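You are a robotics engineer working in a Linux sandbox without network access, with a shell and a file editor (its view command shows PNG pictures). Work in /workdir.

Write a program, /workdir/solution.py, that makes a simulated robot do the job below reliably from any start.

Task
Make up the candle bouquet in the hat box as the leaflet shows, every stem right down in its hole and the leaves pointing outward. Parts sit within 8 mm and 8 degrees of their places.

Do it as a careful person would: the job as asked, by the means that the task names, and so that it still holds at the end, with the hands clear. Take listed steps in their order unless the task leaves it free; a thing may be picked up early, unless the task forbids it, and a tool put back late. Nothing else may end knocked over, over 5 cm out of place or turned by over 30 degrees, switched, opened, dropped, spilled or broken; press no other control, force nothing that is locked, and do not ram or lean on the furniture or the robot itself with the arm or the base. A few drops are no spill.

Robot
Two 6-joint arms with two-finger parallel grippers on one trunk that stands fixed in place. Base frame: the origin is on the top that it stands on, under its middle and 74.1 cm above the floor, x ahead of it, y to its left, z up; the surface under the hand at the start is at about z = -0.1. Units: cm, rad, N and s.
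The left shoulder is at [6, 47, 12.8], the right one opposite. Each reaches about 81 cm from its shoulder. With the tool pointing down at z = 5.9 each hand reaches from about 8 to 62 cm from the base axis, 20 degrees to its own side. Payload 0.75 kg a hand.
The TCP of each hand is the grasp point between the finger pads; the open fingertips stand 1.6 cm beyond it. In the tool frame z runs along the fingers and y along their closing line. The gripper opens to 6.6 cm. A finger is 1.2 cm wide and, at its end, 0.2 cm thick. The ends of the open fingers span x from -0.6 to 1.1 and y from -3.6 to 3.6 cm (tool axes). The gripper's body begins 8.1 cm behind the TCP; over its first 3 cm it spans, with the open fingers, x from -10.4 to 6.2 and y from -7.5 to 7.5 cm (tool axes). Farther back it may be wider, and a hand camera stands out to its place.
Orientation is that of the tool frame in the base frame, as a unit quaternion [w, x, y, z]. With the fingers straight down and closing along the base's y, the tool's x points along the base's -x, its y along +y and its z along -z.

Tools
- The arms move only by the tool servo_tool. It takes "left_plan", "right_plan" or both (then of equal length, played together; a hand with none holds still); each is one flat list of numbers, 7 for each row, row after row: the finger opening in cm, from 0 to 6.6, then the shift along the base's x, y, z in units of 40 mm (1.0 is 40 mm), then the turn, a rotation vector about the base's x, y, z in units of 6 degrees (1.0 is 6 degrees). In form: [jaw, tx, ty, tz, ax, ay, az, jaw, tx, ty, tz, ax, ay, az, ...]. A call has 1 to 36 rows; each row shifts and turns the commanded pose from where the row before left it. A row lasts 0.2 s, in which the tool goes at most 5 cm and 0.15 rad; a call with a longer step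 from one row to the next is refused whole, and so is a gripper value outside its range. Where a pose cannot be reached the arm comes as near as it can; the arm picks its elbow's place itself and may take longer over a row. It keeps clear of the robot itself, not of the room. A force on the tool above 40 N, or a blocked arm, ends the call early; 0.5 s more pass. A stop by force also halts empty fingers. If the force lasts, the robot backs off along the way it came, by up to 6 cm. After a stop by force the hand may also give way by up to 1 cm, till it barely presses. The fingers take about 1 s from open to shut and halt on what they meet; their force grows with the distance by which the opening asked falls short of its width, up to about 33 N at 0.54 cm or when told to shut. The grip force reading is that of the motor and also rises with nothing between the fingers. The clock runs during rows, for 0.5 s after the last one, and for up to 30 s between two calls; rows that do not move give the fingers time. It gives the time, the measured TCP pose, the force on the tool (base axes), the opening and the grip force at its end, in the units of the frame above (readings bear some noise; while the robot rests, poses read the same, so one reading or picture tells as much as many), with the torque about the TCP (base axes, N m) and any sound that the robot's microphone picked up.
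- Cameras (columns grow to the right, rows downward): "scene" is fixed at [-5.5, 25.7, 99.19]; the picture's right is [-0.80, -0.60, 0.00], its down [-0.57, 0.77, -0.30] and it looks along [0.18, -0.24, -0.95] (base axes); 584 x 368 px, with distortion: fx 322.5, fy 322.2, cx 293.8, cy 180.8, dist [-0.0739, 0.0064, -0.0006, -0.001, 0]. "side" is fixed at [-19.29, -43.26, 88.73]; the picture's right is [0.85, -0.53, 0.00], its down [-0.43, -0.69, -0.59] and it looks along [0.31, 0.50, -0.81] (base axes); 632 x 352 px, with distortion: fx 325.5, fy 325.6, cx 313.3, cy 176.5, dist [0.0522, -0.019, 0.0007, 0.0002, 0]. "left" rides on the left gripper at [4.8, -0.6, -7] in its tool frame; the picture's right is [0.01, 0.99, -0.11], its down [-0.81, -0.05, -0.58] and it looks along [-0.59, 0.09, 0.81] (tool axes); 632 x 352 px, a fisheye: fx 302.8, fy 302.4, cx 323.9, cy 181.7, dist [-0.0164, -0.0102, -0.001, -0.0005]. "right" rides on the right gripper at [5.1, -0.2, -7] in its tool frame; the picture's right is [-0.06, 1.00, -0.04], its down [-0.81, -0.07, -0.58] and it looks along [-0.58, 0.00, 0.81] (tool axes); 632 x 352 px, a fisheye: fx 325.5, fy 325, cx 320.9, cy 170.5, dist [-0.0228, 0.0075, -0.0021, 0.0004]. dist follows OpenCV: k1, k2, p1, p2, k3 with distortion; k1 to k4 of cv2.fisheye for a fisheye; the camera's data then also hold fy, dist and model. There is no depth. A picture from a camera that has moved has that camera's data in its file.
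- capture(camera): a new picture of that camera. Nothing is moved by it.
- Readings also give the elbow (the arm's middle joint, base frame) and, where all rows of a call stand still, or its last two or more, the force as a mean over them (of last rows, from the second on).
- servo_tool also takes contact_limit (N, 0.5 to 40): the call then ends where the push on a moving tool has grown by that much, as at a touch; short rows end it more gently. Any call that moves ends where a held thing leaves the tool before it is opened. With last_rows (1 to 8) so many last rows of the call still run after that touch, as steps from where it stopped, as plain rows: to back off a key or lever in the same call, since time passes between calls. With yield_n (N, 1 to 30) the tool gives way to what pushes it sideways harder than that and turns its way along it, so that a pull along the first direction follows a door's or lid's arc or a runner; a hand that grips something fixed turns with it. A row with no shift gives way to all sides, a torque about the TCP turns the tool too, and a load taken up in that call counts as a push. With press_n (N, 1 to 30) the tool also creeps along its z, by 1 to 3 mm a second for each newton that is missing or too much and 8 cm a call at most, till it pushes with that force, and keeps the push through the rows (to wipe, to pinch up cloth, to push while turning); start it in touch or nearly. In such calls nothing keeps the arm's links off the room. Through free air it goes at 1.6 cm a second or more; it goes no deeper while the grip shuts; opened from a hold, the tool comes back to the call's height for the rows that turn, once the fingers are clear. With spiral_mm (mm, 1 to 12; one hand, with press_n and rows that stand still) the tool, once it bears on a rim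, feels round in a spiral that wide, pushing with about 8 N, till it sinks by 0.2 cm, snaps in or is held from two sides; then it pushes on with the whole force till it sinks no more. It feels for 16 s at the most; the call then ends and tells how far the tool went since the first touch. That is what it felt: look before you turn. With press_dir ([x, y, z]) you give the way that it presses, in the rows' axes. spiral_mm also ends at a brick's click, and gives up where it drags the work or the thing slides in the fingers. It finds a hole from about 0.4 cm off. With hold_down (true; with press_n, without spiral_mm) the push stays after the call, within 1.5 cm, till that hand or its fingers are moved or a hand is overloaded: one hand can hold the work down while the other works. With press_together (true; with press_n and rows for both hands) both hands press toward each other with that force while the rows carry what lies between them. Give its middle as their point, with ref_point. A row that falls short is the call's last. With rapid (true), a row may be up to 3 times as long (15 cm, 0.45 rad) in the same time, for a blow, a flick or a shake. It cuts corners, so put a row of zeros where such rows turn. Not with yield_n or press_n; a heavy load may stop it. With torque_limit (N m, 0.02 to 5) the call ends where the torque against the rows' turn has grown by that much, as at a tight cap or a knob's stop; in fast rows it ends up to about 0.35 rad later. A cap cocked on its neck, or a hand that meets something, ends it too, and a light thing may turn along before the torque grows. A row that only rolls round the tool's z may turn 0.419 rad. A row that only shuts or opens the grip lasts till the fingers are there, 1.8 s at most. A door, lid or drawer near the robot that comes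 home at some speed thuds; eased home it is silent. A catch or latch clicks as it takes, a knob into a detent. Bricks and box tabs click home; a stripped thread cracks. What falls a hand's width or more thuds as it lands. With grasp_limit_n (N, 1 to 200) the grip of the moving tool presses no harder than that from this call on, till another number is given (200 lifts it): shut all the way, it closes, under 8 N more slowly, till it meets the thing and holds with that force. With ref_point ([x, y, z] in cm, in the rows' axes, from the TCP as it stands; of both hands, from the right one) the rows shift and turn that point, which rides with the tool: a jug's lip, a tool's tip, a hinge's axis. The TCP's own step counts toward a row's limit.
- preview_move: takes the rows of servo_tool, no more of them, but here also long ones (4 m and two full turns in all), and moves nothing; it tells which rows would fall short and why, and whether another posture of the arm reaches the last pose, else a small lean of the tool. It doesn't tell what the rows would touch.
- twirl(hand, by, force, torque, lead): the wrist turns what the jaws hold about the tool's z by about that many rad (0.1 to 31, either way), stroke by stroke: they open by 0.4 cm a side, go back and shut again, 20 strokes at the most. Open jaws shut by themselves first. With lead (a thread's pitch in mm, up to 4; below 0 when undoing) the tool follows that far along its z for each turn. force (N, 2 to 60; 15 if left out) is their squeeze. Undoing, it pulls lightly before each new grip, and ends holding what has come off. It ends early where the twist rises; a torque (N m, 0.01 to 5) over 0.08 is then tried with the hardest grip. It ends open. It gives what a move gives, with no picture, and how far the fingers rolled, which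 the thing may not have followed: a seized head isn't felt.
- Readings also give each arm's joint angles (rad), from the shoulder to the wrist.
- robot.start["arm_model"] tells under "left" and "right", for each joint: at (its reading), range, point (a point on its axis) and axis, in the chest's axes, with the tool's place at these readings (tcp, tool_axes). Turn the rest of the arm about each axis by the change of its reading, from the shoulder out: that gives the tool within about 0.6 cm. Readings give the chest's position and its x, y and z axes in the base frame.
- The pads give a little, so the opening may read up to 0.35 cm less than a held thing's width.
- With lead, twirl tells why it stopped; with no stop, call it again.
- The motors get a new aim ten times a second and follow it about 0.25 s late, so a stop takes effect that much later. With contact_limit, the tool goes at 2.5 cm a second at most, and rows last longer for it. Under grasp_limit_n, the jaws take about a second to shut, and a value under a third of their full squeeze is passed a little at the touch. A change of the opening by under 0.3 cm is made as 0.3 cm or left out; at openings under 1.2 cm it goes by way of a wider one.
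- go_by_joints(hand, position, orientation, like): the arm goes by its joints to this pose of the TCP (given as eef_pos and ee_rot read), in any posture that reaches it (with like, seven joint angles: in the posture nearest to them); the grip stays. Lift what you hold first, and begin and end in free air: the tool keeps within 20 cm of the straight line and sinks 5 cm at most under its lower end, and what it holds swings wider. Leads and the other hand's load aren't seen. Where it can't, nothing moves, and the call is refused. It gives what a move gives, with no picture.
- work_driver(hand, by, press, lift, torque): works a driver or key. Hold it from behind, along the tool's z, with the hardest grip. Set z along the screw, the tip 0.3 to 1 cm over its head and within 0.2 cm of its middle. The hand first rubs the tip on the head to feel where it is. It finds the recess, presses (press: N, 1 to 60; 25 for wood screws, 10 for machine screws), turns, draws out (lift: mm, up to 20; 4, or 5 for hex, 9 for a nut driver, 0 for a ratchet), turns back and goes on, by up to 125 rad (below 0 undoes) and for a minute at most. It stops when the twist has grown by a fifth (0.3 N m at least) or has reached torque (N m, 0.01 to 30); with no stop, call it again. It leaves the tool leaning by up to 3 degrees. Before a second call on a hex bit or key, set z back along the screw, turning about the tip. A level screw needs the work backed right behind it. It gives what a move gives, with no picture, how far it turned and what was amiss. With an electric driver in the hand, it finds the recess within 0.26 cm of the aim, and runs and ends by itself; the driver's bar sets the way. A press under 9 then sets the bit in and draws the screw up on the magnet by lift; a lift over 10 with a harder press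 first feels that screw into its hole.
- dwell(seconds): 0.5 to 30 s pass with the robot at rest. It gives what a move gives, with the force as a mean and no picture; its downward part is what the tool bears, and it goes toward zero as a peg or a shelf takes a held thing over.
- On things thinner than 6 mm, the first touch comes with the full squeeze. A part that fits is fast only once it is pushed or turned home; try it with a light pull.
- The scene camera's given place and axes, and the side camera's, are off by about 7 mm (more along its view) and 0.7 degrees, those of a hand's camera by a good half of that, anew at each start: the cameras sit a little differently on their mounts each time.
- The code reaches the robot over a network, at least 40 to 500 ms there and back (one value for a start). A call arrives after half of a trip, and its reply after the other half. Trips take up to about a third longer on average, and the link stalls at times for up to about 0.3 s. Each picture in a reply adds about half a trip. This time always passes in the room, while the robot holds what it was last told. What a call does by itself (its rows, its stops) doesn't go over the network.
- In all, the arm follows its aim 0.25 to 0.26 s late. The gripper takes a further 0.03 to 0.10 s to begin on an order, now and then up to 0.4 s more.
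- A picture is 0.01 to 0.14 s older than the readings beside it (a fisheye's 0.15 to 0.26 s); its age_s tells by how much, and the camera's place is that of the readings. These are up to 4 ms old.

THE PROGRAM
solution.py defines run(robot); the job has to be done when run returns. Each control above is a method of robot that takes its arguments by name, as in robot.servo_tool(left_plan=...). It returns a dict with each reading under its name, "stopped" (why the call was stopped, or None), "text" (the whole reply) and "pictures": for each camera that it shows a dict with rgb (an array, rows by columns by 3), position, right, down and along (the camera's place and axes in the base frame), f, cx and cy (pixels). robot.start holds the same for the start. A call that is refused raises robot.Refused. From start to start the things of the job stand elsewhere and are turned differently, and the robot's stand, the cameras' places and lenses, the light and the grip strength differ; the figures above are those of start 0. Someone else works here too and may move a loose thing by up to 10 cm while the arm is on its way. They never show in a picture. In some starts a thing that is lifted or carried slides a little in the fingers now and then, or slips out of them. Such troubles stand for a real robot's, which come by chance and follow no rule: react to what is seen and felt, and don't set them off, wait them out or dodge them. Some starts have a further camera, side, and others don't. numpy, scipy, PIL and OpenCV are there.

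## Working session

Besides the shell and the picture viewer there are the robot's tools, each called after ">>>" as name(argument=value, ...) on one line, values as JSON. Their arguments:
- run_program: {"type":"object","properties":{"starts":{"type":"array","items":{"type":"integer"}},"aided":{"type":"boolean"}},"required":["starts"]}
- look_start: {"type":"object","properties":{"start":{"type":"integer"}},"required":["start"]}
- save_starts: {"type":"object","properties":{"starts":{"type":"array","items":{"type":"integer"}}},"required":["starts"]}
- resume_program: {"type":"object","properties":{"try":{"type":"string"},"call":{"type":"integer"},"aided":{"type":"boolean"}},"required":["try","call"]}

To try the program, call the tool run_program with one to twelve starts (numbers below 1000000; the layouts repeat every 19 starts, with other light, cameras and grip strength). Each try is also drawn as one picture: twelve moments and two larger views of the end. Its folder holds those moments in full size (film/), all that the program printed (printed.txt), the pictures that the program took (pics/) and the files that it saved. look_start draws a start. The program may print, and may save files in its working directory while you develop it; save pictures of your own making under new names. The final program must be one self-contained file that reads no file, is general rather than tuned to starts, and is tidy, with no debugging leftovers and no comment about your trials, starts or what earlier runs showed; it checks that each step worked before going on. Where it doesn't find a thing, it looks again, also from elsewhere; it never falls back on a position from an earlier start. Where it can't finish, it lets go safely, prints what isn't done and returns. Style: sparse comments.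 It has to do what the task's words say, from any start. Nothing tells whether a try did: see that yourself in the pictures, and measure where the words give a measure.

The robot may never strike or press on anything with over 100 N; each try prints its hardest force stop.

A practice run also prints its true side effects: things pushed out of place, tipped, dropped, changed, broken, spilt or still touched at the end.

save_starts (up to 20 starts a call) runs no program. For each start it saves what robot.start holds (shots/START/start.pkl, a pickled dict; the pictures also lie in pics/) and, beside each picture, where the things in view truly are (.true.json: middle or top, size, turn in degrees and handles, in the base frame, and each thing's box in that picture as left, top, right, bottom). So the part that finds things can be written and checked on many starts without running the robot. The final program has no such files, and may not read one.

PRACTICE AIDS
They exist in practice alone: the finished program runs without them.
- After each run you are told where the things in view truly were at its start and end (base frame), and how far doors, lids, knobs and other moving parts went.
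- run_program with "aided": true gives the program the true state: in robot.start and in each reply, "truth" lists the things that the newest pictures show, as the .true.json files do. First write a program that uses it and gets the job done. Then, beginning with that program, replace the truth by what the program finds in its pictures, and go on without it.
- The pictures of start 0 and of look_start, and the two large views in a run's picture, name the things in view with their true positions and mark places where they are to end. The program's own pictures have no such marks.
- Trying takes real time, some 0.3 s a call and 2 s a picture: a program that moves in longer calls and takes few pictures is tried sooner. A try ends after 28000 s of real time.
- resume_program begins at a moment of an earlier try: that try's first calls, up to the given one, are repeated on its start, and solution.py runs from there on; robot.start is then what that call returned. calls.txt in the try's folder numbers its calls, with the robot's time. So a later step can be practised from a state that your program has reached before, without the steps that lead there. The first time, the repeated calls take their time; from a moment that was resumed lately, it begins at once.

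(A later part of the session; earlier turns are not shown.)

View /workdir/runs/030_start128266/film.png

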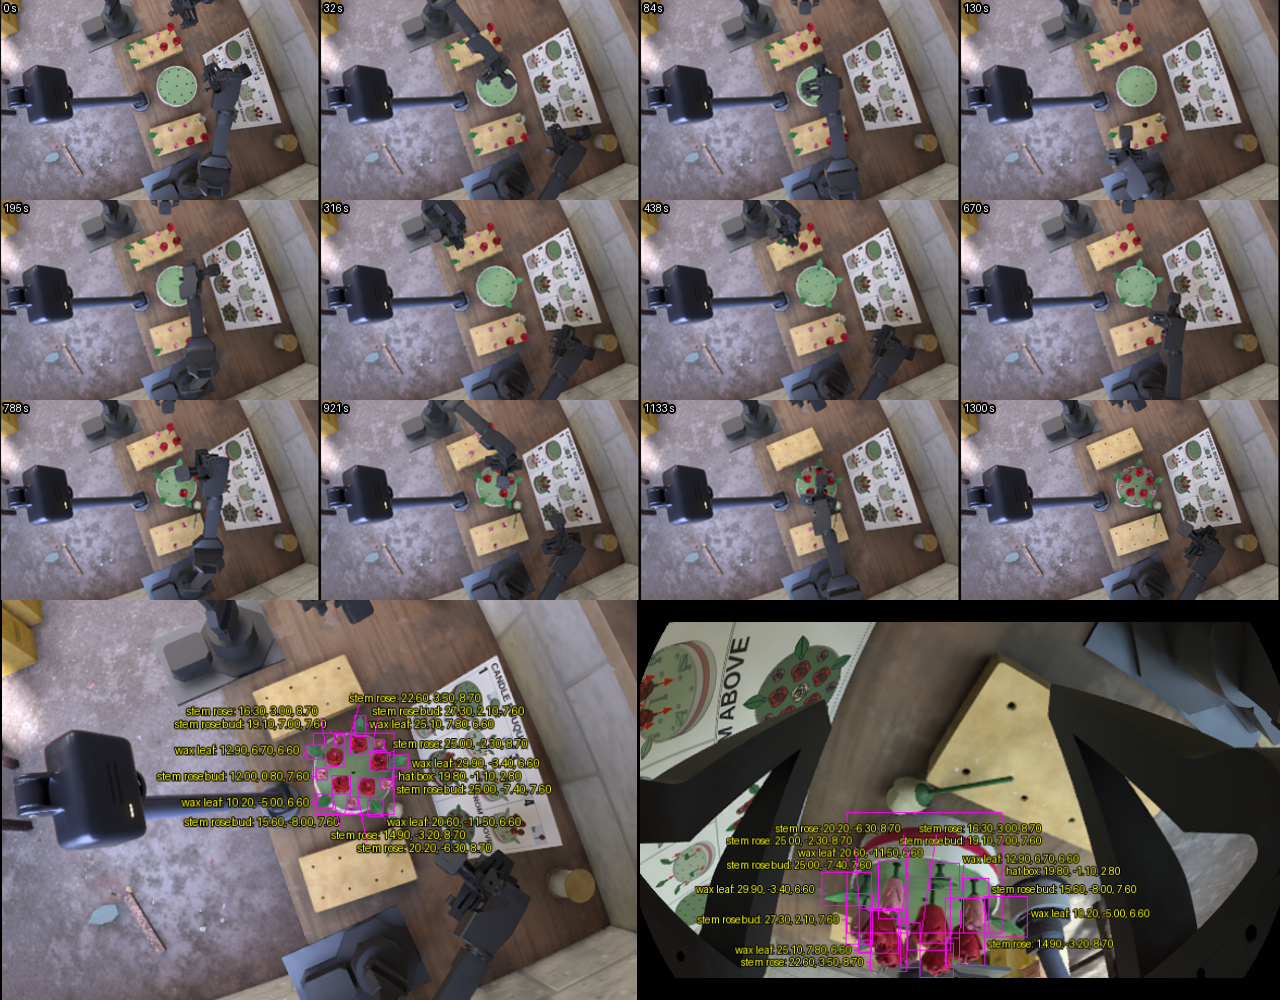

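```bash
cd /workdir; cat ld.py; ls runs/030_start128266/film; ls runs/030_start128266/pics | grep png | tr '\n' ' '; awk '$2>560 && $2<800' runs/030_start128266/calls.txt | tr '\n' ';'
```

```text
import pickle, json, numpy as np, cv2, glob
def st(i): return pickle.load(open(f'shots/{i}/start.pkl','rb'))
def tr(i):
    out=[]
    for f in glob.glob(f'shots/{i}/pics/*.true.json'):
        for t in json.load(open(f))['things']:
            if not any(t['name']==o['name'] and t.get('centre')==o.get('centre') for o in out): out.append(t)
    return out
def sv(n,rgb,s=1):
    if s!=1: rgb=cv2.resize(rgb,None,fx=s,fy=s,interpolation=cv2.INTER_CUBIC)
    cv2.imwrite(f'/workdir/v/{n}.png',rgb[...,::-1] if rgb.ndim==3 else rgb)
def grid(ims,c):
    h=max(i.shape[0] for i in ims); w=max(i.shape[1] for i in ims)
    r=(len(ims)+c-1)//c
    o=np.zeros((r*h,c*w,3),np.uint8)
    for k,i in enumerate(ims): o[k//c*h:k//c*h+i.shape[0],k%c*w:k%c*w+i.shape[1]]=i if i.ndim==3 else i[...,None]
    return o
import os
def pics(run):
    d=glob.glob(f'/workdir/runs/{run}*')[0] if not os.path.isdir(f'/workdir/runs/{run}') else f'/workdir/runs/{run}'
    return sorted([f for f in glob.glob(d+'/pics/*.png') if int(os.path.basename(f).split('_')[0])>0],key=lambda f:int(os.path.basename(f).split('_')[0]))
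def pic(run,k):
    f=pics(run)[k]; p=json.load(open(f[:-3]+'json')); p['rgb']=cv2.imread(f)[...,::-1].copy(); return p
def show(run,ks,c=3,s=1,crop=None):
    o=[]
    for k in ks:
        im=pic(run,k)['rgb']
        if crop: im=im[crop[1]:crop[3],crop[0]:crop[2]].copy()
        cv2.putText(im,str(k),(2,14),0,.5,(255,255,0),1); o.append(im)
    sv('a',grid(o,c),s)
def rlog(run):
    d=glob.glob(f'/workdir/runs/{run}*')[0] if not os.path.isdir(f'/workdir/runs/{run}') else f'/workdir/runs/{run}'
    return pickle.load(open(d+'/log.pkl','rb'))
def rview(S,run,k,L=None):
    L=L or rlog(run); v=S.View(pic(run,k))
    for r in L['views']:
        if r[0]==k: v.side,v.place,v.axes,v.tool,v.width,v.reading,v.error=r[1:]
    return v
def mview(S,run,k,L):
    v=rview(S,run,k,L); P,A=v.tool
    for sg in (1,-1):
        h=S.finger_hull(v.width,sg); h=(h[:,None]+h[None]).reshape(-1,3)/2
        cv2.fillConvexPoly(v.clear,cv2.convexHull(v.project(P+h@A.T).round().astype(np.int32)),0)
    v.clear=cv2.erode(v.clear,np.ones((5,5))); return v
00_0s.png
01_32s.png
02_84s.png
03_130s.png
04_195s.png
05_316s.png
06_438s.png
07_670s.png
08_788s.png
09_921s.png
10_1133s.png
11_1300s.png
000_left.png 000_right.png 000_scene.png 000_side.png 004_scene.png 005_side.png 008_left.png 010_left.png 013_left.png 015_left.png 019_left.png 022_left.png 024_left.png 027_left.png 030_left.png 033_left.png 035_left.png 038_left.png 040_left.png 043_scene.png 044_side.png 047_right.png 049_right.png 052_right.png 054_right.png 058_right.png 061_right.png 063_right.png 066_right.png 068_right.png 071_right.png 073_right.png 076_right.png 078_right.png 081_right.png 085_right.png 096_right.png 102_right.png 105_right.png 116_right.png 118_right.png 120_right.png 125_right.png 129_right.png 134_right.png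 140_right.png 143_right.png 151_right.png 153_right.png 159_right.png 161_right.png 166_left.png 170_left.png 174_left.png 180_left.png 184_left.png 190_left.png 192_left.png 198_left.png 204_left.png 206_left.png 211_left.png 216_left.png 218_left.png 222_left.png 225_left.png 233_left.png 235_left.png 237_left.png 240_left.png 245_left.png 248_left.png 252_left.png 255_left.png 265_left.png 267_left.png 269_left.png 274_right.png 278_right.png 283_right.png 288_right.png 291_right.png 300_right.png 304_right.png 308_right.png 311_right.png 314_right.png 319_right.png 324_right.png 327_right.png 330_right.png 333_right.png 336_right.png 340_right.png 344_right.png 347_right.png 350_right.png 356_right.png 360_right.png 364_right.png 373_right.png 378_right.png 383_right.png 389_right.png 395_right.png 406_right.png 410_right.png 415_right.png 419_right.png 422_right.png 430_right.png 433_right.png 436_right.png 440_right.png 443_right.png 447_right.png 451_right.png 464_right.png 467_right.png 471_left.png 476_left.png 481_left.png 485_left.png 488_left.png 492_left.png 500_left.png 504_left.png 507_left.png 511_left.png 515_left.png 519_left.png 522_left.png 536_left.png 539_left.png 542_left.png 546_left.png 549_left.png 553_left.png 556_left.png 565_left.png 568_left.png 571_left.png 575_left.png 579_left.png 583_left.png 586_left.png 597_left.png 600_left.png 603_left.png 607_left.png 611_left.png 615_left.png 618_left.png 628_left.png 631_left.png 635_right.png 639_right.png 641_right.png 645_right.png 648_right.png 656_right.png 659_right.png 662_right.png 666_right.png 672_right.png 676_right.png 679_right.png 691_right.png 694_right.png 697_right.png 701_right.png 703_right.png 708_right.png 711_right.png 717_right.png 720_right.png 724_right.png 726_right.png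 728_right.png 730_right.png 732_right.png 734_right.png 736_right.png 738_right.png 740_right.png 742_right.png 274 560.9 s servo_tool;275 562.2 s servo_tool;276 564.0 s servo_tool;277 564.4 s capture;278 566.2 s servo_tool;279 568.4 s servo_tool;280 572.2 s servo_tool;281 572.6 s capture;282 574.9 s servo_tool;283 577.4 s servo_tool;284 577.9 s capture;285 580.4 s servo_tool;286 582.8 s servo_tool;287 583.2 s capture;288 585.5 s servo_tool;289 587.8 s servo_tool;290 588.2 s capture;291 590.6 s servo_tool;292 592.8 s servo_tool;293 593.2 s capture;294 594.9 s servo_tool;295 597.1 s servo_tool;296 600.9 s servo_tool;297 601.3 s capture;298 603.6 s servo_tool;299 606.3 s servo_tool;300 606.8 s capture;301 609.3 s servo_tool;302 611.7 s servo_tool;303 612.1 s capture;304 614.4 s servo_tool;305 616.7 s servo_tool;306 617.2 s capture;307 619.6 s servo_tool;308 620.9 s servo_tool;309 622.3 s servo_tool;310 623.6 s servo_tool;311 625.4 s servo_tool;312 625.8 s capture;313 627.6 s servo_tool;314 629.8 s servo_tool;315 633.5 s servo_tool;316 634.0 s capture;317 636.2 s servo_tool;318 638.7 s servo_tool;319 639.2 s capture;320 641.3 s servo_tool;321 642.7 s servo_tool;322 644.1 s servo_tool;323 645.4 s servo_tool;324 646.8 s servo_tool;325 648.2 s servo_tool;326 649.6 s servo_tool;327 651.6 s servo_tool;328 652.0 s capture;329 653.8 s servo_tool;330 656.1 s servo_tool;331 657.7 s servo_tool;332 660.2 s servo_tool;333 660.7 s capture;334 663.3 s servo_tool;335 664.7 s servo_tool;336 666.1 s servo_tool;337 668.1 s servo_tool;338 668.5 s capture;339 670.2 s servo_tool;340 672.6 s servo_tool;341 674.2 s servo_tool;342 677.0 s servo_tool;343 677.4 s capture;344 679.7 s servo_tool;345 681.0 s servo_tool;346 682.4 s servo_tool;347 683.8 s servo_tool;348 685.7 s servo_tool;349 686.2 s capture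;350 687.9 s servo_tool;351 690.3 s servo_tool;352 691.9 s servo_tool;353 694.6 s servo_tool;354 696.4 s servo_tool;355 698.8 s servo_tool;356 702.3 s servo_tool;357 710.4 s servo_tool;358 712.0 s servo_tool;359 712.4 s capture;360 714.3 s servo_tool;361 715.8 s servo_tool;362 718.0 s servo_tool;363 718.5 s capture;364 720.1 s servo_tool;365 721.4 s servo_tool;366 722.8 s servo_tool;367 725.2 s servo_tool;368 725.6 s capture;369 728.4 s servo_tool;370 730.8 s servo_tool;371 737.8 s servo_tool;372 738.2 s capture;373 740.5 s servo_tool;374 742.8 s servo_tool;375 743.3 s capture;376 745.5 s servo_tool;377 746.9 s servo_tool;378 748.8 s servo_tool;379 750.2 s servo_tool;380 751.5 s servo_tool;381 753.3 s servo_tool;382 753.8 s capture;383 755.9 s servo_tool;384 758.2 s servo_tool;385 758.7 s capture;386 761.9 s servo_tool;387 765.5 s servo_tool;388 765.9 s capture;389 767.7 s servo_tool;390 769.3 s servo_tool;391 771.5 s servo_tool;392 771.9 s capture;393 773.6 s servo_tool;394 776.1 s servo_tool;395 776.5 s capture;396 779.4 s servo_tool;397 781.7 s servo_tool;398 786.0 s servo_tool;399 786.5 s capture;400 788.4 s servo_tool;401 790.7 s servo_tool;402 791.1 s capture;403 793.3 s servo_tool;404 794.7 s servo_tool;405 796.0 s servo_tool;406 797.4 s servo_tool;407 798.8 s servo_tool;
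```

```bash
cd /workdir; wc -l src/*.py solution.py; cat src/e_job.py
```

```text
   232 src/a_core.py
   298 src/b_box.py
   293 src/c_arm.py
    33 src/chaos.py
    40 src/chaos2.py
   102 src/d_plan.py
    56 src/dev.py
   500 src/e_job.py
  1396 solution.py
  2950 total


# ---------------------------------------------------------------- the job

def attempt(step, *arguments, tries=3):
    """Do a step, and do it again where it fails."""
    for _ in range(tries - 1):
        with contextlib.suppress(Trouble):
            return step(*arguments)
    return step(*arguments)


class Florist:
    def __init__(self, robot):
        self.robot = robot
        self.arms = [Arm(robot, side) for side in ("left", "right")]
        self.waiting = []
        self.filled, self.given_up = set(), set()
        self.active = None

    # ------------------------------------------------------------ getting about

    def rise(self, arm):
        here = arm.where(arm.lowest)
        if here[2] < CEILING - 0.5:
            arm.slide(arm.lowest, np.r_[here[:2], CEILING], arm.pose[1], 3.5, rest=0)

    def travel(self, arm, target, axes):
        """Bring the lowest point of the hand or its load to target, over all that stands about."""
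        self.call_up(arm)
        self.rise(arm)
        arm.swing(arm.lowest, np.r_[target[:2], max(target[2], CEILING)], axes)
        if target[2] < CEILING:
            arm.slide(arm.lowest, target, axes, 3.0)

    def park(self, arm):
        self.rise(arm)
        place = np.array([28, 33 * arm.sign, CEILING + 1])
        arm.swing(arm.lowest, place, hand_axes(bearing(arm.shoulder - place) - 0.5 * arm.joints[5]))

    def call_up(self, arm):
        """Only one arm at a time leaves its own side."""
        if self.active not in (None, arm):
            self.park(self.active)
        self.active = arm

    def look_at(self, arm, target, side, lean, distance=17, floor=CEILING):
        """A picture with the target above the fingertips, and beside the load if there is one."""
        self.call_up(arm)
        if floor >= CEILING:
            self.rise(arm)
        offset, facing = arm.camera_on_tool()
        column, row = arm.lens.pixels((FINGERTIPS - offset) @ facing)
        pixel = (column, 0.68 * row) if arm.tip is None else (column + 70, 0.42 * row)
        while True:
            sight = arm.sight(pixel, distance)
            place, axes = arm.forward(arm.reach(sight, target, hand_axes(side, lean)))
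            lowest = place + axes @ arm.lowest
            if lowest[2] >= floor:
                arm.swing(arm.lowest, lowest, axes)
                return arm.look()
            distance += 1

    def look_at_hole(self, arm, board, number, side, lean=5 * DEG):
        return self.look_at(arm, board.holes()[number], board.pose[3] + side, lean)

    # ------------------------------------------------------------ finding things

    def overview(self, z):
        """The middle of the box as the fixed cameras see it, with the arms out of the way."""
        self.call_up(None)
        cameras = [name for name in ("scene", "side") if name in self.robot.start["pictures"]]
        views = [View(self.robot.capture(camera=name)["pictures"][name]) for name in cameras]
        middle = spot_box(views, z)
        if middle is None:
            arm = self.arms[0]
            middle = spot_box([self.look_at(arm, np.array([19, y, z]), np.pi / 2, 10 * DEG, 32)
                               for y in (8, -4)], z)
        if middle is None:
            raise Trouble("the hat box isn't to be seen")
        return middle

    def study_box(self, arm):
        arm.error[:], arm.balance[:], arm.rack = 0, 1, None
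        yaw = next((other.box.pose[3] for other in self.arms if other.rack), 0.0)
        arm.box = box = Board(BOX_HOLES, BOX_DEPTH, foam_holes, (*self.overview(BOX_HEIGHT), yaw))
        toward = bearing(arm.shoulder - box.pose[:3])
        sightings = []
        for roll, distance, lean in ((0, 26, 0), (0, 31, 20), (1.2, 17, 0), (2.3, 19, -5),
                                     (0, 17, 12), (-2.3, 17, 0), (-1.2, 22, 5), (0, 26, 0)):
            side = toward + roll * arm.sign
            view = self.look_at(arm, box.pose[:3], side, lean * DEG, distance, floor=12)
            if not sightings:
                arm.balance_colours(view)
                box.search(box.spots(view), box.pose, 5.0)
            spots, numbers = box.name(box.spots(view), 1.4)
            if len(spots) < 4:
                box.search(box.spots(view), box.pose, 3.0)
                spots, numbers = box.name(box.spots(view), 1.0)
            if len(spots) < 4:
                raise Trouble("the holes of the box aren't to be seen")
            sightings.append((view, box, view.project(spots), numbers))
            arm.calibrate(sightings)
        return sightings

    def study_rack(self, arm):
        rack, seen = arm.rack, []
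        for along, roll, distance, lean in ((0, 0, 34, 0), (-6, 0.3, 28, 0), (6, -0.3, 28, 0),
                                            (3, -1.5, 30, 10), (0, -2.4, 30, 8)):
            side = rack.pose[3] + arm.sign * (np.pi / 2 + roll)
            target = rack.pose[:3] + along * level(rack.pose[3])
            view = self.look_at(arm, target, side, lean * DEG, distance)
            seen.append((view, rack.spots(view)))
            rack.search(np.vstack([spots for _, spots in seen]), rack.pose, 12.0)
        named = [(view, *rack.name(spots, 0.7)) for view, spots in seen]
        found = np.concatenate([numbers for *_, numbers in named])
        log('rack', rack.pose, len(found), sum(len(spots) for _, spots in seen), len(set(found)))
        if len(set(found)) < 7 or len(found) < 0.7 * sum(len(spots) for _, spots in seen):
            raise Trouble("the holes of the rack aren't to be seen")
        return [(view, rack, view.project(spots), numbers)
                for view, spots, numbers in named if len(spots)]

    def calibrate(self, arm):
        at_box = self.study_box(arm)
        fingertips = arm.find_fingertips([view for view, *_ in at_box])
        arm.calibrate(at_box, fingertips)
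        halfway = (arm.shoulder[:2] + arm.box.pose[:2]) / 2
        height = arm.box.pose[2] - BOX_HEIGHT + RACK_HEIGHT
        arm.rack = Board(RACK_HOLES, RACK_DEPTH, wood_holes, (*halfway, height, 0))
        at_rack = self.study_rack(arm)
        arm.calibrate(at_box + at_rack, fingertips)
        log('CAL', arm.side, arm.box.pose, arm.rack.pose, arm.error[:6] / DEG, arm.error[6:9], arm.error[9:] / DEG)
        keep('cal', arm.side, arm.error, arm.box.pose, arm.rack.pose, fingertips)
        return [view for view, *_ in at_rack]

    def take_stock(self):
        """Find out which stem stands in which slot."""
        slots = []
        for arm in self.arms:
            views = attempt(self.calibrate, arm, tries=4)
            slots += [(arm, slot, tip, views) for slot, tip in enumerate(arm.rack.bottoms())]
        scores = [{kind: presence(views, kind, tip) for kind in ORDER} for *_, tip, views in slots]
        table = np.array([[score[kind] for kind in HOLE_KINDS] for score in scores])
        rows, columns = linear_sum_assignment(-table)
        log('stock', ' '.join('%s%.2f' % (HOLE_KINDS[c].name[0], table[r, c]) for r, c in zip(rows, columns)))
        if table[rows, columns].min() < 0.12:
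            raise Trouble("not all the stems are to be seen in the racks")
        for (arm, slot, tip, views), column in zip(slots, columns):
            blade = max((blade_direction(view, tip) for view in views), key=lambda fit: fit[1])[0]
            self.waiting.append(Stem(HOLE_KINDS[column], arm, slot, blade - arm.rack.pose[3]))

    def sight_hole(self, move):
        """Make sure from above where the hole is, wherever the box now stands."""
        arm, box = move.stem.arm, move.stem.arm.box
        for _ in range(2):
            view = self.look_at_hole(arm, box, move.hole, move.put_side, min(move.lean, 8 * DEG))
            before = box.pose[:3].copy()
            seen = box.track(view)
            log('   rim', norm(spot_rim([view], box.pose[:3]) - box.pose[:3]), norm(box.pose[:3] - before))
            if seen and (len(seen) > 2 or norm(box.pose[:3] - before) < 0.2):
                return
            if seen is not None and norm(spot_rim([view], before) - box.pose[:3]) < 0.6:
                return
            self.find_box_again(arm, move.hole)
        raise Trouble("the holes of the box aren't to be seen")

    def find_box_again(self, arm, hole):
        box, before = arm.box, arm.box.pose.copy()
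        near = self.overview(box.pose[2])
        toward = bearing(arm.shoulder - near)
        views = [self.look_at(arm, near, toward + roll, 0.0) for roll in (-1.0, 1.0)]
        box.pose[:3] = spot_rim(views, near)
        views.append(self.look_at_hole(arm, box, hole, np.angle(BOX_HOLES[hole])))
        box.search(np.vstack([box.spots(view) for view in views]), spot_rim(views, near), 0.4)

        def likeness(yaw):
            box.pose[3] = yaw
            return sum(presence(views, HOLE_KINDS[n], box.bottoms()[n]) for n in self.filled)

        # The outer holes look alike every 36 degrees; the stems in them don't.
        yaw = max(box.pose[3], box.pose[3] + 36 * DEG, key=likeness)
        box.pose[3] = before[3] + wrap(yaw - before[3], 72 * DEG)
        log('REFIND box', before, near, box.pose)
        for other in self.arms:
            if other is not arm:
                other.box.pose += box.pose - before

    def sight_slot(self, move):
        """Make sure from above where the held stem's slot is, wherever its rack now stands."""
        arm, rack = move.stem.arm, move.stem.arm.rack
        if not rack.track(self.look_at_hole(arm, rack, move.stem.slot, move.take_side)):
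            self.study_rack(arm)

    def sight_stem(self, move):
        """Make sure from above that a stem stands in its slot as it stood."""
        stem, rack = move.stem, move.stem.arm.rack
        view = self.look_at_hole(stem.arm, rack, stem.slot, move.take_side)
        log('   there', presence([view], stem.kind, rack.bottoms()[stem.slot]))
        if rack.track(view) is None or presence([view], stem.kind, rack.bottoms()[stem.slot]) < 0.1:
            self.study_rack(stem.arm)
            raise Trouble("a %s isn't in its slot" % stem.kind.name)
        if stem.kind is LEAF:
            blade, fit = blade_direction(view, rack.bottoms()[stem.slot])
            log('   points', wrap(blade - rack.pose[3] - stem.blade) / DEG, fit)
            if fit > 0.35 and abs(wrap(blade - rack.pose[3] - stem.blade)) > 12 * DEG:
                stem.blade = blade - rack.pose[3]
                raise Trouble("a leaf keeps turning in its slot")

    # ------------------------------------------------------------ taking and putting

    def approach(self, arm, kind, foot, axes):
        """Lower the open fingers round a standing stem."""
        grip = foot + kind.grip_height * UP
        self.travel(arm, grip + 5 * UP + axes @ (FINGERTIPS - kind.grip_point), axes)
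        arm.slide(kind.grip_point, grip + 0.1 * UP, axes, 1.5)

    def take(self, move):
        stem = move.stem
        arm, kind, rack = stem.arm, stem.kind, stem.arm.rack
        arm.jaw = wide_opening(kind)
        self.sight_stem(move)
        axes = hand_axes(rack.pose[3] + move.take_side, move.lean)
        self.approach(arm, kind, rack.bottoms()[stem.slot], axes)
        if rack.track(arm.look()) is None:
            raise Trouble("the rack doesn't stay in its place")
        foot = rack.bottoms()[stem.slot]
        arm.settle(kind.grip_point, foot + kind.grip_height * UP, axes)
        arm.set_jaw(0, grasp_limit_n=SQUEEZE)
        log('   width', arm.width)
        if abs(arm.width - kind.grip_width) > 0.4:
            arm.set_jaw(wide_opening(kind))
            raise Trouble("the fingers didn't close on the %s" % kind.name)
        move.view = arm.look()
        place, axes = arm.pose
        arm.tip = (foot - place) @ axes
        self.waiting.remove(stem)

    def pull_out(self, stem):
        """Lift a stem clear. If it wedges and lifts the rack along, set that down again."""
        arm = stem.arm
        slot, axes = arm.where(arm.tip) + RACK_DEPTH * UP, arm.pose[1]
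        for _ in range(4):
            arm.slide(arm.tip, slot + UP, axes, 0.8, rest=0)
            log('   pull', arm.force)
            if arm.force[2] > -6.3:
                return
            self.press_in(arm, axes, slot, RACK_DEPTH)
            if arm.where(arm.tip)[2] < slot[2] - 1.8:
                break
        arm.let_go(wide_opening(stem.kind))
        self.waiting.append(stem)
        self.draw_back(arm)
        raise Trouble("a %s sticks in its slot" % stem.kind.name)

    def insert(self, move):
        arm = move.stem.arm
        if move.missed and move.stem.kind is not LEAF:
            # A long stem's tip shows better against wood than against foam.
            self.sight_slot(move)
            self.sight_tip(move, arm.rack, move.stem.slot, arm.rack.pose[3] + move.take_side)
        self.sight_hole(move)
        self.put_into(move, arm.box, move.hole, move.put_side)

    def watch(self, move):
        """Follow any slide of the held stem in the fingers. Tells whether it was clearly seen."""
        arm = move.stem.arm
        before, move.view = move.view, arm.look()
        arm.tip, clear = follow_head(before, move.view, move.stem.kind, arm.tip)
        return clear

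    def sight_tip(self, move, board, number, side):
        """Hold the stem's tip beside a hole and see where both are. Gives the hole's place."""
        arm, kind, axes = move.stem.arm, move.stem.kind, hand_axes(side, move.lean)
        last = arm.tip
        for _ in range(3):
            move.beside *= -1
            offset = 2 * UP + 0.6 * level(side) + (move.beside + arm.tip[1] - last[1]) * axes[:, 1]
            self.travel(arm, board.holes()[number] + offset, axes)
            self.watch(move)
            seen, tip = board.track(move.view), find_tip(move.view, kind, arm.tip)
            keep('tip', move.stem.kind.name, arm.tip, tip, move.hole, board.pose)
            if seen is None:
                raise Trouble("the holes aren't where they were")
            if tip is None:
                continue
            # A flower's tip is faint: far from where it should be, it has to show there twice.
            if kind is LEAF or norm(tip - [arm.tip, last]).min() < 0.45:
                arm.tip = tip
                break
            last = tip
        return seen.get(number, board.holes()[number])

    def put_into(self, move, board, number, side):
        """Lower the held stem into a hole, and let go once it is surely in."""
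        arm, kind = move.stem.arm, move.stem.kind
        side = board.pose[3] + side
        hole = self.sight_tip(move, board, number, side)
        axes = hand_axes(side, move.lean)
        axes = turn(np.cross(axes @ unit(arm.tip - kind.grip_point), -UP)) @ axes
        stretched = ramp(arm.joints[2], 0.95, 0.7)
        above = hole + (1.0 + 0.7 * stretched) * UP
        arm.slide(arm.tip, above + 0.1 * UP, axes, 0.6, rest=0)
        arm.settle(arm.tip, above, axes, 0.08, 0.3 + 0.3 * stretched)
        self.press_in(arm, axes, hole, board.depth)
        move.lost |= not self.watch(move)
        depth = hole[2] - arm.where(arm.tip)[2]
        log('   depth', depth, move.lost)
        if depth > (2.5 if move.lost else 1.5):
            arm.let_go(release_opening(kind))
            return
        move.missed = True
        if depth < 1.2:
            # The tip stands on the top, which tells how far from the camera it is.
            ray = arm.tip - arm.camera_on_tool()[0]
            shorter = np.clip(depth - np.clip(depth, -0.3, 0.2), -0.6, 0.6)
            arm.tip = arm.tip + shorter * ray / (arm.pose[1][2] @ ray)
        arm.slide(arm.tip, np.r_[arm.where(arm.tip)[:2], hole[2] + 1.6], axes, 0.8, rest=0)
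        raise Trouble("a %s doesn't go into its hole" % kind.name)

    def press_in(self, arm, axes, hole, full_depth):
        """Lower the tip until it is down or is held up."""
        for depth in (0.6, 1.2, 2.0, full_depth):
            for _ in range(2):
                arm.slide(arm.tip, hole - depth * UP, axes, 0.5, rest=0)
                reached = hole[2] - arm.where(arm.tip)[2]
                log('   in', depth, arm.where(arm.tip) - hole, arm.force)
                if reached > depth - 0.35 or arm.force[2] > 6:
                    break
            if reached < depth - 0.45 or arm.force[2] > 8:
                return

    def draw_back(self, arm):
        arm.slide(FINGERTIPS, arm.where(FINGERTIPS) + 4.5 * UP, arm.pose[1], 1.2)

    def put_back(self, move):
        """Stand the held stem in its slot again, or else let it go right over the rack."""
        stem, arm = move.stem, move.stem.arm
        try:
            attempt(self.sight_slot, move)
            attempt(self.put_into, move, arm.rack, stem.slot, move.take_side)
            self.waiting.append(stem)
        except (Trouble, Slipped):
            with contextlib.suppress(Trouble, Slipped):
                self.travel(arm, arm.rack.holes()[stem.slot] + 0.5 * UP,
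                            hand_axes(arm.rack.pose[3] + move.take_side, move.lean))
            arm.let_go(release_opening(stem.kind))
        self.draw_back(arm)

    def seat_leaf(self, arm, hole):
        """Turn and push the leaf between the open fingers until it is down and points outward."""
        bottom = arm.box.bottoms()[hole]
        grip = bottom + LEAF.grip_height * UP
        for good_enough in np.linspace(2.6, 4.6, 7) * DEG:
            rise, askew, fit = leaf_stance(arm.look(), bottom, arm.box.outward(hole))
            log('   blade', askew / DEG, fit, rise)
            if fit < 0.2 or abs(askew) < good_enough and rise < 0.35:
                return
            arm.settle(LEAF.grip_point, grip + rise * UP, arm.pose[1])
            arm.set_jaw(0, grasp_limit_n=SQUEEZE)
            try:
                arm.slide(LEAF.grip_point, grip + 0.1 * UP, rot_z(-askew) @ arm.pose[1], 0.5)
            finally:
                arm.set_jaw(release_opening(LEAF))

    # ------------------------------------------------------------ the order of work

    def obstacles(self, stem):
        box, balls = stem.arm.box, [TRUNK]
        for other in self.waiting:
            if other is not stem:
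                rack = other.arm.rack
                blade = rack.pose[3] + other.blade
                balls.append(stem_balls(other.kind, rack.bottoms()[other.slot], blade))
        for hole in self.filled:
            balls.append(stem_balls(HOLE_KINDS[hole], box.bottoms()[hole], box.outward(hole)))
        return np.vstack(balls)

    def next_move(self, kind):
        stems = [stem for stem in self.waiting if stem.kind is kind]
        holes = [hole for hole, wanted in enumerate(HOLE_KINDS)
                 if wanted is kind and hole not in self.filled | self.given_up]
        if not stems or not holes:
            return None
        table = [plan_moves(stem, holes, self.obstacles(stem)) for stem in stems]
        pairs = linear_sum_assignment([[move.cost for move in row] for row in table])
        return min((table[i][j] for i, j in zip(*pairs)),
                   key=lambda move: (move.stem.arm is not self.active, move.cost))

    def stands_in(self, move, board, number, side):
        view = self.look_at_hole(move.stem.arm, board, number, side)
        return presence([view], move.stem.kind, board.bottoms()[number]) > 0.3

    def find_slipped(self, move):
        """Tells whether a stem that has left the fingers stands in its hole."""
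        stem, arm = move.stem, move.stem.arm
        log('SLIPPED')
        arm.let_go(release_opening(stem.kind))
        if self.stands_in(move, arm.box, move.hole, move.put_side):
            return True
        attempt(self.sight_slot, move)
        if self.stands_in(move, arm.rack, stem.slot, move.take_side):
            self.waiting.append(stem)
            raise Trouble("a %s keeps slipping out of the fingers" % stem.kind.name)
        return False

    def place(self, move):
        arm, kind = move.stem.arm, move.stem.kind
        try:
            self.take(move)
            self.pull_out(move.stem)
            attempt(self.insert, move, tries=4)
        except Slipped:
            if not self.find_slipped(move):
                print("A %s has fallen out of the fingers." % kind.name)
                self.given_up.add(move.hole)
                return
            axes = hand_axes(arm.box.pose[3] + move.put_side, move.lean)
            self.approach(arm, kind, arm.box.bottoms()[move.hole], axes)
        self.filled.add(move.hole)
        if kind is LEAF:
            self.seat_leaf(arm, move.hole)
        self.draw_back(arm)
        stands = presence([arm.look()], kind, arm.box.bottoms()[move.hole])
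        log('   stands', stands)
        check(self.robot, arm, move)
        if stands < 0.2 and not self.stands_in(move, arm.box, move.hole, move.put_side):
            print("A %s isn't to be seen in its hole." % kind.name)

    def survey(self, arm):
        """Pictures of the bouquet from beyond each of its outer holes, by hole."""
        box, arm.jaw = arm.box, OPEN
        outer = [hole for hole, kind in enumerate(HOLE_KINDS) if kind in (LEAF, BUD)]
        for _ in range(2):
            toward = bearing(arm.shoulder - box.pose[:3])
            outer.sort(key=lambda hole: wrap(box.outward(hole) - toward))
            views = {hole: self.look_at(arm, box.holes()[hole] + 4 * UP, box.outward(hole), 0.0)
                     for hole in outer}
            middle = spot_rim(views.values(), box.pose[:3])
            log('   rim', middle - box.pose[:3])
            if norm(middle - box.pose[:3]) < 0.6:
                box.pose[:3] = middle
                return views
            self.find_box_again(arm, 0)
        raise Trouble("the hat box isn't to be seen")

    def check_bouquet(self):
        box = self.active.box
        views = self.survey(self.active)
        log('   FINAL', np.array([max(presence([view], HOLE_KINDS[hole], box.bottoms()[hole]) for view in views.values()) for hole in range(16)]))
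        for hole in sorted(self.filled):
            kind, bottom = HOLE_KINDS[hole], box.bottoms()[hole]
            if kind is LEAF:
                _, askew, fit = leaf_stance(views[hole], bottom, box.outward(hole))
                log('   SURVEY', hole, _, askew / DEG, fit)
                if fit > 0.5 and abs(askew) > 10 * DEG:
                    print("Not done: a leaf doesn't point outward.")
            else:
                fit = max(presence([view], kind, bottom) for view in views.values())
            if fit < 0.25:
                self.filled.remove(hole)

    def do_step(self, kind):
        while move := self.next_move(kind):
            log('MOVE', kind.name, move.stem.arm.side, 'slot', move.stem.slot, 'hole', move.hole, 'cost', move.cost, wrap(np.array([move.lean, move.take_side, move.put_side - np.angle(BOX_HOLES[move.hole])])) / DEG)
            try:
                self.place(move)
            except Trouble:
                log('FAILED')
                move.stem.failed_holes += (move.hole,)
                if move.stem.arm.tip is not None:
                    self.put_back(move)
                if len(move.stem.failed_holes) == 6:
                    raise

    def work(self):
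        for arm in self.arms:
            self.park(arm)
        attempt(self.take_stock, tries=2)
        for kind in ORDER:
            self.do_step(kind)
        attempt(self.check_bouquet)

    def finish(self):
        """Clear the hands, and say what is missing."""
        with contextlib.suppress(Trouble):
            self.call_up(None)
        missing = [kind.name for hole, kind in enumerate(HOLE_KINDS) if hole not in self.filled]
        if missing:
            print("Not done: the bouquet lacks %s." % ", ".join(missing))
        else:
            print("Every stem is in its hole.")


def run(robot):
    florist = Florist(robot)
    try:
        florist.work()
    except Trouble as trouble:
        print("Stopped: %s." % trouble)
    florist.finish()
```

```bash
cd /workdir; cat src/d_plan.py; cat src/c_arm.py
```

```text
# ---------------------------------------------------------------- choosing grips

@dataclass(eq=False)
class Stem:
    kind: Kind
    arm: Arm
    slot: int
    blade: float = 0.0  # a leaf's direction against its rack
    failed_holes: tuple = ()


@dataclass
class Move:
    cost: float
    stem: Stem
    hole: int
    lean: float
    take_side: float  # the camera's side against the rack
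    put_side: float  # and against the box
    beside: float = -1.3  # how far beside its hole the tip was last looked at
    view: View = None  # the latest picture of the stem in the fingers
    lost: bool = False  # whether it may have slid there unseen
    missed: bool = False


def stem_balls(kind, tip, blade):
    """Balls (x, y, z, radius) that fill out an upright stem."""
    balls = [(0, 0, height, radius) for height, radius in kind.head]
    if kind is LEAF:
        points = blade_points((1.5, 2.5, 3.5, 4.2), (-0.6, 0.6)) @ rot_z(blade).T
        balls += [(*point, 0.7) for point in points]
    else:
        balls.append((0, 0, kind.top - 0.6, 0.6))
    return np.array(balls) + (*tip, 0)


def hand_points(arm, opening):
    """Points on the outside of the fingers, the camera and the gripper's body."""
    fingers = [(x, sign * (opening / 2 + y), 1.6 - h)
               for h in np.arange(0, 6.1, 1.0) for sign in (1, -1)
               for x in (-0.2 - 0.36 * h, 0.3, 0.85 + 0.3 * h) for y in (0.08 * h, 0.2 + 0.47 * h)]
    camera = arm.camera_on_tool()[0] + list(itertools.product((-0.6, 1.5), (-0.8, 0.8), (0.6,)))
    rail = list(itertools.product((-3.5, -0.5, 2.5), np.linspace(-7.5, 7.5, 9), (-7, -10)))
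    bracket = list(itertools.product((-10.5, -7), (-2.5, 0, 2.5), (-8.5, -14)))
    return np.vstack([fingers, camera, rail, bracket])


def pose_cost(arm, kind, tip, axes, rise, points, balls):
    """How awkward it is to hold an upright stem at tip and to raise it from there."""
    place = tip + kind.grip_height * UP - axes @ kind.grip_point
    q = arm.inverse(place + rise * UP, axes)
    gap = (norm((place + points @ axes.T)[:, None] - balls[:, :3]) - balls[:, 3]).min()
    spares = np.array([(q[1] - SHOULDER_BACK) / 0.05, (q[2] - ELBOW_STRAIGHT) / 0.6,
                       (WRIST_BENT - q[4]) / 0.13, (ROLL_END - abs(q[5])) / 0.12, gap / 1.0])
    return 4 * (np.maximum(1 - spares, 0) ** 2).sum() + 20 * (spares < 0).sum() + 0.03 * q[5] ** 2


def plan_moves(stem, holes, balls):
    """For each hole, the lean and the sides from which a stem is best taken and put in."""
    arm, kind = stem.arm, stem.kind
    wide, narrow = hand_points(arm, wide_opening(kind)), hand_points(arm, release_opening(kind))

    @functools.cache
    def take(side, lean):
        axes = hand_axes(arm.rack.pose[3] + side, lean)
        return pose_cost(arm, kind, arm.rack.bottoms()[stem.slot], axes, RACK_DEPTH, wide, balls)

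    def put(hole, side, lean):
        axes = hand_axes(arm.box.pose[3] + side, lean)
        return pose_cost(arm, kind, arm.box.bottoms()[hole], axes, BOX_DEPTH + 1, narrow, balls)

    def options(hole):
        outward = np.angle(BOX_HOLES[hole])
        sides = np.arange(-180, 180, 15) * DEG
        for extra in range(-4, 17, 2):
            lean = kind.lean + extra * DEG
            cost = (extra / (3 if extra < 0 else 5)) ** 2 + 5 * stem.failed_holes.count(hole)
            if kind is LEAF:
                # The blade is frail, so it has to point out between the fingers.
                for skew in np.arange(-20, 21, 5) * DEG:
                    taken, placed = stem.blade + np.pi + skew, outward + np.pi + skew
                    effort = (skew / (10 * DEG)) ** 2 + take(taken, lean) + put(hole, placed, lean)
                    yield Move(cost + effort, stem, hole, lean, taken, placed)
            else:
                # From outside the bouquet the camera sees the hole past the other flowers.
                taking, taken = min((take(side, lean), side) for side in sides)
                putting, aside = min(
                    (put(hole, outward + side, lean) + (hole > 0) * (side / (30 * DEG)) ** 2, side)
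                    for side in sides if hole == 0 or abs(side) < 80 * DEG)
                yield Move(cost + taking + putting, stem, hole, lean, taken, outward + aside)

    return [min(options(hole), key=lambda move: move.cost) for hole in holes]


def wide_opening(kind):
    return min(kind.grip_width + 3.2, OPEN)


def release_opening(kind):
    return 3.6 if kind is LEAF else kind.grip_width + 1.4


# ---------------------------------------------------------------- the arms

def finger_edges(opening, sign):
    """Three edges that outline a fingertip for the hand camera, in the tool frame."""
    y = opening / 2
    return np.array([[(1.13, y + 0.83, 0.1), (0.83, y + 0.18, 1.6)],
                     [(0.83, y, 1.6), (-0.16, y, 1.6)],
                     [(-0.16, y, 1.6), (-1.23, y + 0.29, -1.4)]]) * (1, sign, 1)


def finger_hull(opening, sign):
    corners = [(x, opening / 2 + y, z)
               for z, xs, ys in ((1.6, (-0.2, 0.85), (0, 0.2)),
                                 (-3.0, (-1.8, 2.2), (0.3, 3.2)),
                                 (-6.5, (-2.4, 2.4), (0.1, 3.5)))
               for x in xs for y in ys]
    return np.array(corners) * (1, sign, 1)


class Arm:
    """One arm with its camera. Poses are true ones: readings plus the calibrated errors."""

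    def __init__(self, robot, side):
        self.robot, self.side = robot, side
        self.sign = 1 if side == "left" else -1
        model = robot.start["arm_model"][side]
        chest = np.array(robot.start["chest position"])
        self.shoulder = chest + model["point"][1]
        self.error = np.zeros(12)  # joint offsets, then the camera's shift and turn on its mount
        self.slack = np.zeros(6)
        self.balance = np.ones(3, np.float32)
        self.jaw = OPEN
        self.box = self.rack = None
        self.tip = None  # of the held stem, in the tool frame
        self.note(robot.start)
        self.lens = view = View(robot.start["pictures"][side])
        axes = Rotation.from_matrix(np.array(model["tool_axes"]).T).as_matrix()
        self.mount = axes.T @ (view.place - chest - model["tcp"]), axes.T @ view.axes

    def forward(self, q):
        axes = rot_z(q[0]) @ rot_y(q[1])
        elbow = self.shoulder + axes @ UPPER_ARM
        axes = axes @ rot_y(q[2])
        wrist = elbow + FOREARM * axes[:, 2]
        axes = axes @ rot_z(q[3]) @ rot_y(q[4]) @ rot_z(q[5])
        return wrist + HAND * axes[:, 2], axes

    def inverse(self, place, axes):
        wrist = place - HAND * axes[:, 2] - self.shoulder
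        d, upper = norm(wrist), norm(UPPER_ARM)
        crook = np.arctan2(UPPER_ARM[0], UPPER_ARM[2])
        at_shoulder = np.arccos(min((upper ** 2 + d * d - FOREARM ** 2) / (2 * upper * d), 1))
        at_elbow = np.arccos(min((d * d - upper ** 2 - FOREARM ** 2) / (2 * upper * FOREARM), 1))
        q = [bearing(wrist), np.arccos(wrist[2] / d) - at_shoulder - crook, at_elbow + crook]
        m = (rot_z(q[0]) @ rot_y(q[1] + q[2])).T @ axes
        return np.array(q + [np.arctan2(m[1, 2], m[0, 2]), np.arccos(np.clip(m[2, 2], -1, 1)),
                             np.arctan2(m[2, 1], -m[2, 0])])

    def note(self, reply):
        q = np.delete(reply[self.side + "_joint angles"], 2)
        q[[0, 3, 5]] *= -self.sign
        # The place is read more finely than the joints are.
        place = self.forward(q)[0]
        slope = np.array([self.forward(q + 1e-5 * e)[0] - place for e in np.eye(6)]).T / 1e-5
        miss = reply[self.side + "_eef_pos"] - place
        self.reading = q + slope.T @ np.linalg.solve(slope @ slope.T + 60 * np.eye(3), miss)
        self.width = reply[self.side + "_grip_width"]
        self.force = np.array(reply[self.side + "_contact_force"])

    @property
    def joints(self):
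        return self.reading + self.error[:6]

    @property
    def pose(self):
        return self.forward(self.joints)

    @property
    def lowest(self):
        return FINGERTIPS if self.tip is None else self.tip

    def camera_on_tool(self, error=None):
        error = self.error if error is None else error
        return self.mount[0] + error[6:9], turn(error[9:12]) @ self.mount[1]

    def sight(self, pixel, distance):
        """The point of the tool frame that shows at a pixel."""
        offset, facing = self.camera_on_tool()
        return offset + distance * facing @ (self.lens.rays(np.array(pixel)) @ self.lens.axes)

    def aim(self, view, error=None):
        """Give a picture of this hand its true camera pose."""
        error = self.error if error is None else error
        place, axes = view.tool = self.forward(view.reading + error[:6])
        offset, facing = self.camera_on_tool(error)
        view.place, view.axes = place + axes @ offset, axes @ facing
        return view

    def look(self):
        view = View(self.robot.capture(camera=self.side)["pictures"][self.side])
        view.rgb = view.rgb * self.balance
        axes = view.axes @ self.mount[1].T
        view.reading = (self.inverse(view.place - axes @ self.mount[0], axes) + self.reading) / 2
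        place, axes = self.aim(view).tool
        for sign in (1, -1):
            hull = finger_hull(self.width, sign)
            hull = (hull[:, None] + hull[None]).reshape(-1, 3) / 2
            outline = cv2.convexHull(view.project(place + hull @ axes.T).round().astype(np.int32))
            cv2.fillConvexPoly(view.clear, outline, 0)
        view.clear = cv2.erode(view.clear, np.ones((5, 5)))
        return view

    def balance_colours(self, view):
        """Take out the camera's colour cast, going by the foam of the empty box."""
        pixels = view.project(plane_grid(self.box.pose[:3], 4, 4, 0.5))
        if not view.shows(pixels).any():
            raise Trouble("the foam isn't to be seen")
        red, blue = tints(np.median(sample(view.rgb, pixels[view.shows(pixels)]), 0))
        gains = np.exp(np.clip([FOAM_TINT - red, 0, FOAM_TINT - blue], -0.2, 0.2))
        self.balance *= gains
        view.rgb *= gains

    def send(self, rows, **options):
        for first in range(0, len(rows), 36):
            plan = [float(value) for row in rows[first:first + 36] for value in row]
            try:
                reply = self.robot.servo_tool(**{self.side + "_plan": plan}, **options)
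            except self.robot.Refused as refusal:
                raise Trouble(refusal) from refusal
            self.note(reply)
            if self.tip is not None and self.jaw == 0 and (
                    "left the tool" in (reply["stopped"] or "") or self.width < 0.25):
                raise Slipped
            if reply["stopped"]:
                raise Trouble(reply["stopped"])

    def follow(self, path, step, rest=1):
        """Run along path(0..1), which gives true joint angles, leading each joint by its play."""
        count = 2
        while True:
            share = np.linspace(0, 1, count + 1)
            share -= 0.5 * np.sin(2 * np.pi * share) / (2 * np.pi)
            wanted = np.array([path(s) for s in share]) - self.error[:6]
            wanted[0] = self.reading
            shifts, turns = self.steps(wanted)
            excess = max(norm(shifts).max() / step, norm(turns).max() / 0.115)
            if excess <= 1:
                break
            count = max(count + 1, int(count * excess))
            if count > 200:
                raise Trouble("no smooth way for the arm")
        sag, play = map(np.array, zip(*map(self.give, wanted)))
        slack = [self.slack]
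        for change in np.diff(wanted, axis=0) / play[1:]:
            slack.append(np.clip(slack[-1] + np.clip(10 * change, -1, 1), -1, 1))
        rows = [[self.jaw, *shift / 4, *swing / (6 * DEG)]
                for shift, swing in zip(*self.steps(wanted + sag + play * slack))]
        self.send(rows + rest * [[self.jaw] + 6 * [0]])
        self.slack = np.clip(slack[-1] + (wanted[-1] - self.reading) / play[-1], -1, 1)

    def give(self, q):
        """How far the joints sag behind their aim, and how far friction holds them off it."""
        out = norm((self.forward(q)[0] - self.shoulder)[:2])
        return (np.array([0, 0.002 - 0.00048 * out, -0.007, 0, 0, 0]),
                np.array([0.002, 0.0055 + 0.00024 * out, 0.008, 0.002, 0.0035, 0.003]))

    def steps(self, joints):
        places, axes = map(np.array, zip(*map(self.forward, joints)))
        return np.diff(places, axis=0), turn_vector(axes[1:] @ axes[:-1].transpose(0, 2, 1))

    def where(self, point):
        place, axes = self.pose
        return place + axes @ point

    def reach(self, point, target, axes):
        """Joints that put a point of the hand on target, tilting about it as little as needed."""
        across = level(bearing(target - self.shoulder) + np.pi / 2)

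        def joints(tilt):
            tilted = turn(tilt * across) @ axes
            return self.inverse(target - tilted @ point, tilted)

        def least_tilt(spare, most):
            for tilt in np.linspace(0, most, 19):
                if spare(joints(tilt)) >= 0:
                    return tilt and brentq(lambda less: spare(joints(less)), 0, tilt, xtol=1e-4)
            raise Trouble("out of reach")

        def near_spare(q):
            return q[1] - SHOULDER_BACK

        def far_spare(q):
            return max(min(q[2] - ELBOW_STRAIGHT, WRIST_BENT - q[4]), -near_spare(q))

        q = joints(least_tilt(near_spare, 0.9) or least_tilt(far_spare, -0.9))
        q[4] = min(q[4], WRIST_BENT)
        return q

    def swing(self, point, target, axes):
        """Go by the joints, with the point changing its height evenly."""
        start, end, height = self.joints, self.reach(point, target, axes), self.where(point)[2]
        end[5] = np.clip(end[5], -ROLL_END, ROLL_END)

        def path(s):
            place, axes = self.forward(start + s * (end - start))
            place[2] = height + s * (target[2] - height) - axes[2] @ point
            return self.inverse(place, axes)

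        self.follow(path, 3.7)

    def slide(self, point, target, axes, step=2.5, rest=1):
        """Move a point of the hand in a straight line."""
        start, facing = self.where(point), self.pose[1]
        swing = turn_vector(axes @ facing.T)
        rest_of_tilt = self.joints - self.reach(point, start, facing)

        def path(s):
            turned = turn(min(1.5 * s, 1) * swing) @ facing
            return self.reach(point, start + s * (target - start), turned) + (1 - s) * rest_of_tilt

        self.follow(path, step, rest)

    def settle(self, point, target, axes, across=0.1, height=0.2):
        """Nudge the hand, against the joints' friction, until a point of it is on target."""
        axes = self.forward(self.reach(point, target, axes))[1]
        for _ in range(7):
            miss, facing = target - self.where(point), self.pose[1]
            askew = norm(turn_vector(axes @ facing.T)) > 1.0 * DEG
            log('      settle', miss, norm(turn_vector(axes @ facing.T)) / DEG)
            if norm(miss[:2]) < across and abs(miss[2]) < height and not askew:
                return
            self.slide(point, target - 0.15 * miss, axes if askew else facing, rest=0)
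        if norm(target - self.where(point)) > 2 * (across + height):
            raise Trouble("the hand doesn't get to its place")

    def set_jaw(self, opening, **options):
        self.jaw = opening
        self.send(3 * [[opening] + 6 * [0]], **options)

    def let_go(self, opening):
        self.tip = None
        self.set_jaw(opening)

    def find_fingertips(self, views):
        """Where the open fingertips show, as (point in the tool frame, pixel) pairs."""
        image = blur(np.mean([view.rgb[..., 1] for view in views], 0), 0.7)
        offset, facing = self.camera_on_tool()
        share = np.linspace(0.1, 0.9, 9)[:, None, None]
        found = []
        for sign in (1, -1):
            edges = finger_edges(OPEN, sign)
            points = edges[:, 0] * (1 - share) + edges[:, 1] * share
            rim = views[0].pixels((points - offset) @ facing)
            outward = unit(rim[-1] - rim[0])[:, ::-1] * (-sign, sign)
            shift = np.zeros(2)
            for reach, step, gap in ((45, 1.0, 2.0), (1.5, 0.1, 1.0)):
                shifts = shift + plane_grid(np.zeros(3), reach, reach, step)[..., :2]
                at = shifts[:, :, None, None] + rim
                contrast = sample(image, at + gap * outward) - sample(image, at - gap * outward)
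                shift = shifts[peak(contrast.sum((2, 3)))]
            found.append((edges[1].mean(0), rim[4, 1] + shift))
        return found

    def calibrate(self, sightings, fingertips=()):
        """Fit the arm's errors and its boards to sightings (view, board, pixels, hole numbers)."""
        boards = [board for board in (self.box, self.rack) if board]
        spread = np.array([0.035, 0.012, 0.012] + 3 * [0.035] + 3 * [0.4] + 3 * [0.008]
                          + len(boards) * [5, 5, 1, 1])
        poses = np.concatenate([board.pose for board in boards])

        def misses(x):
            holes = {board: board.holes(pose) for board, pose in zip(boards, x[12:].reshape(-1, 4))}
            offset, facing = self.camera_on_tool(x)
            return ([self.aim(view, x).project(holes[board][numbers]) - pixels
                     for view, board, pixels, numbers in sightings]
                    + [2 * (sightings[0][0].pixels((point - offset) @ facing) - pixel)
                       for point, pixel in fingertips])

        def residuals(x):
            drift = 0.5 * (x - np.r_[np.zeros(12), poses]) / spread
            return np.concatenate([drift] + [miss.ravel() for miss in misses(x)])

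        fit = least_squares(residuals, np.r_[self.error, poses], loss="soft_l1", x_scale=spread,
                            max_nfev=40).x
        worst = max(np.median(norm(miss)) for miss in misses(fit)[:len(sightings)])
        log('   fit', len(sightings[-1][2]), fit[12:16], worst)
        if worst > 3:
            raise Trouble("the pictures of the holes don't agree")
        self.error = fit[:12]
        for board, pose in zip(boards, fit[12:].reshape(-1, 4)):
            board.pose = pose
```

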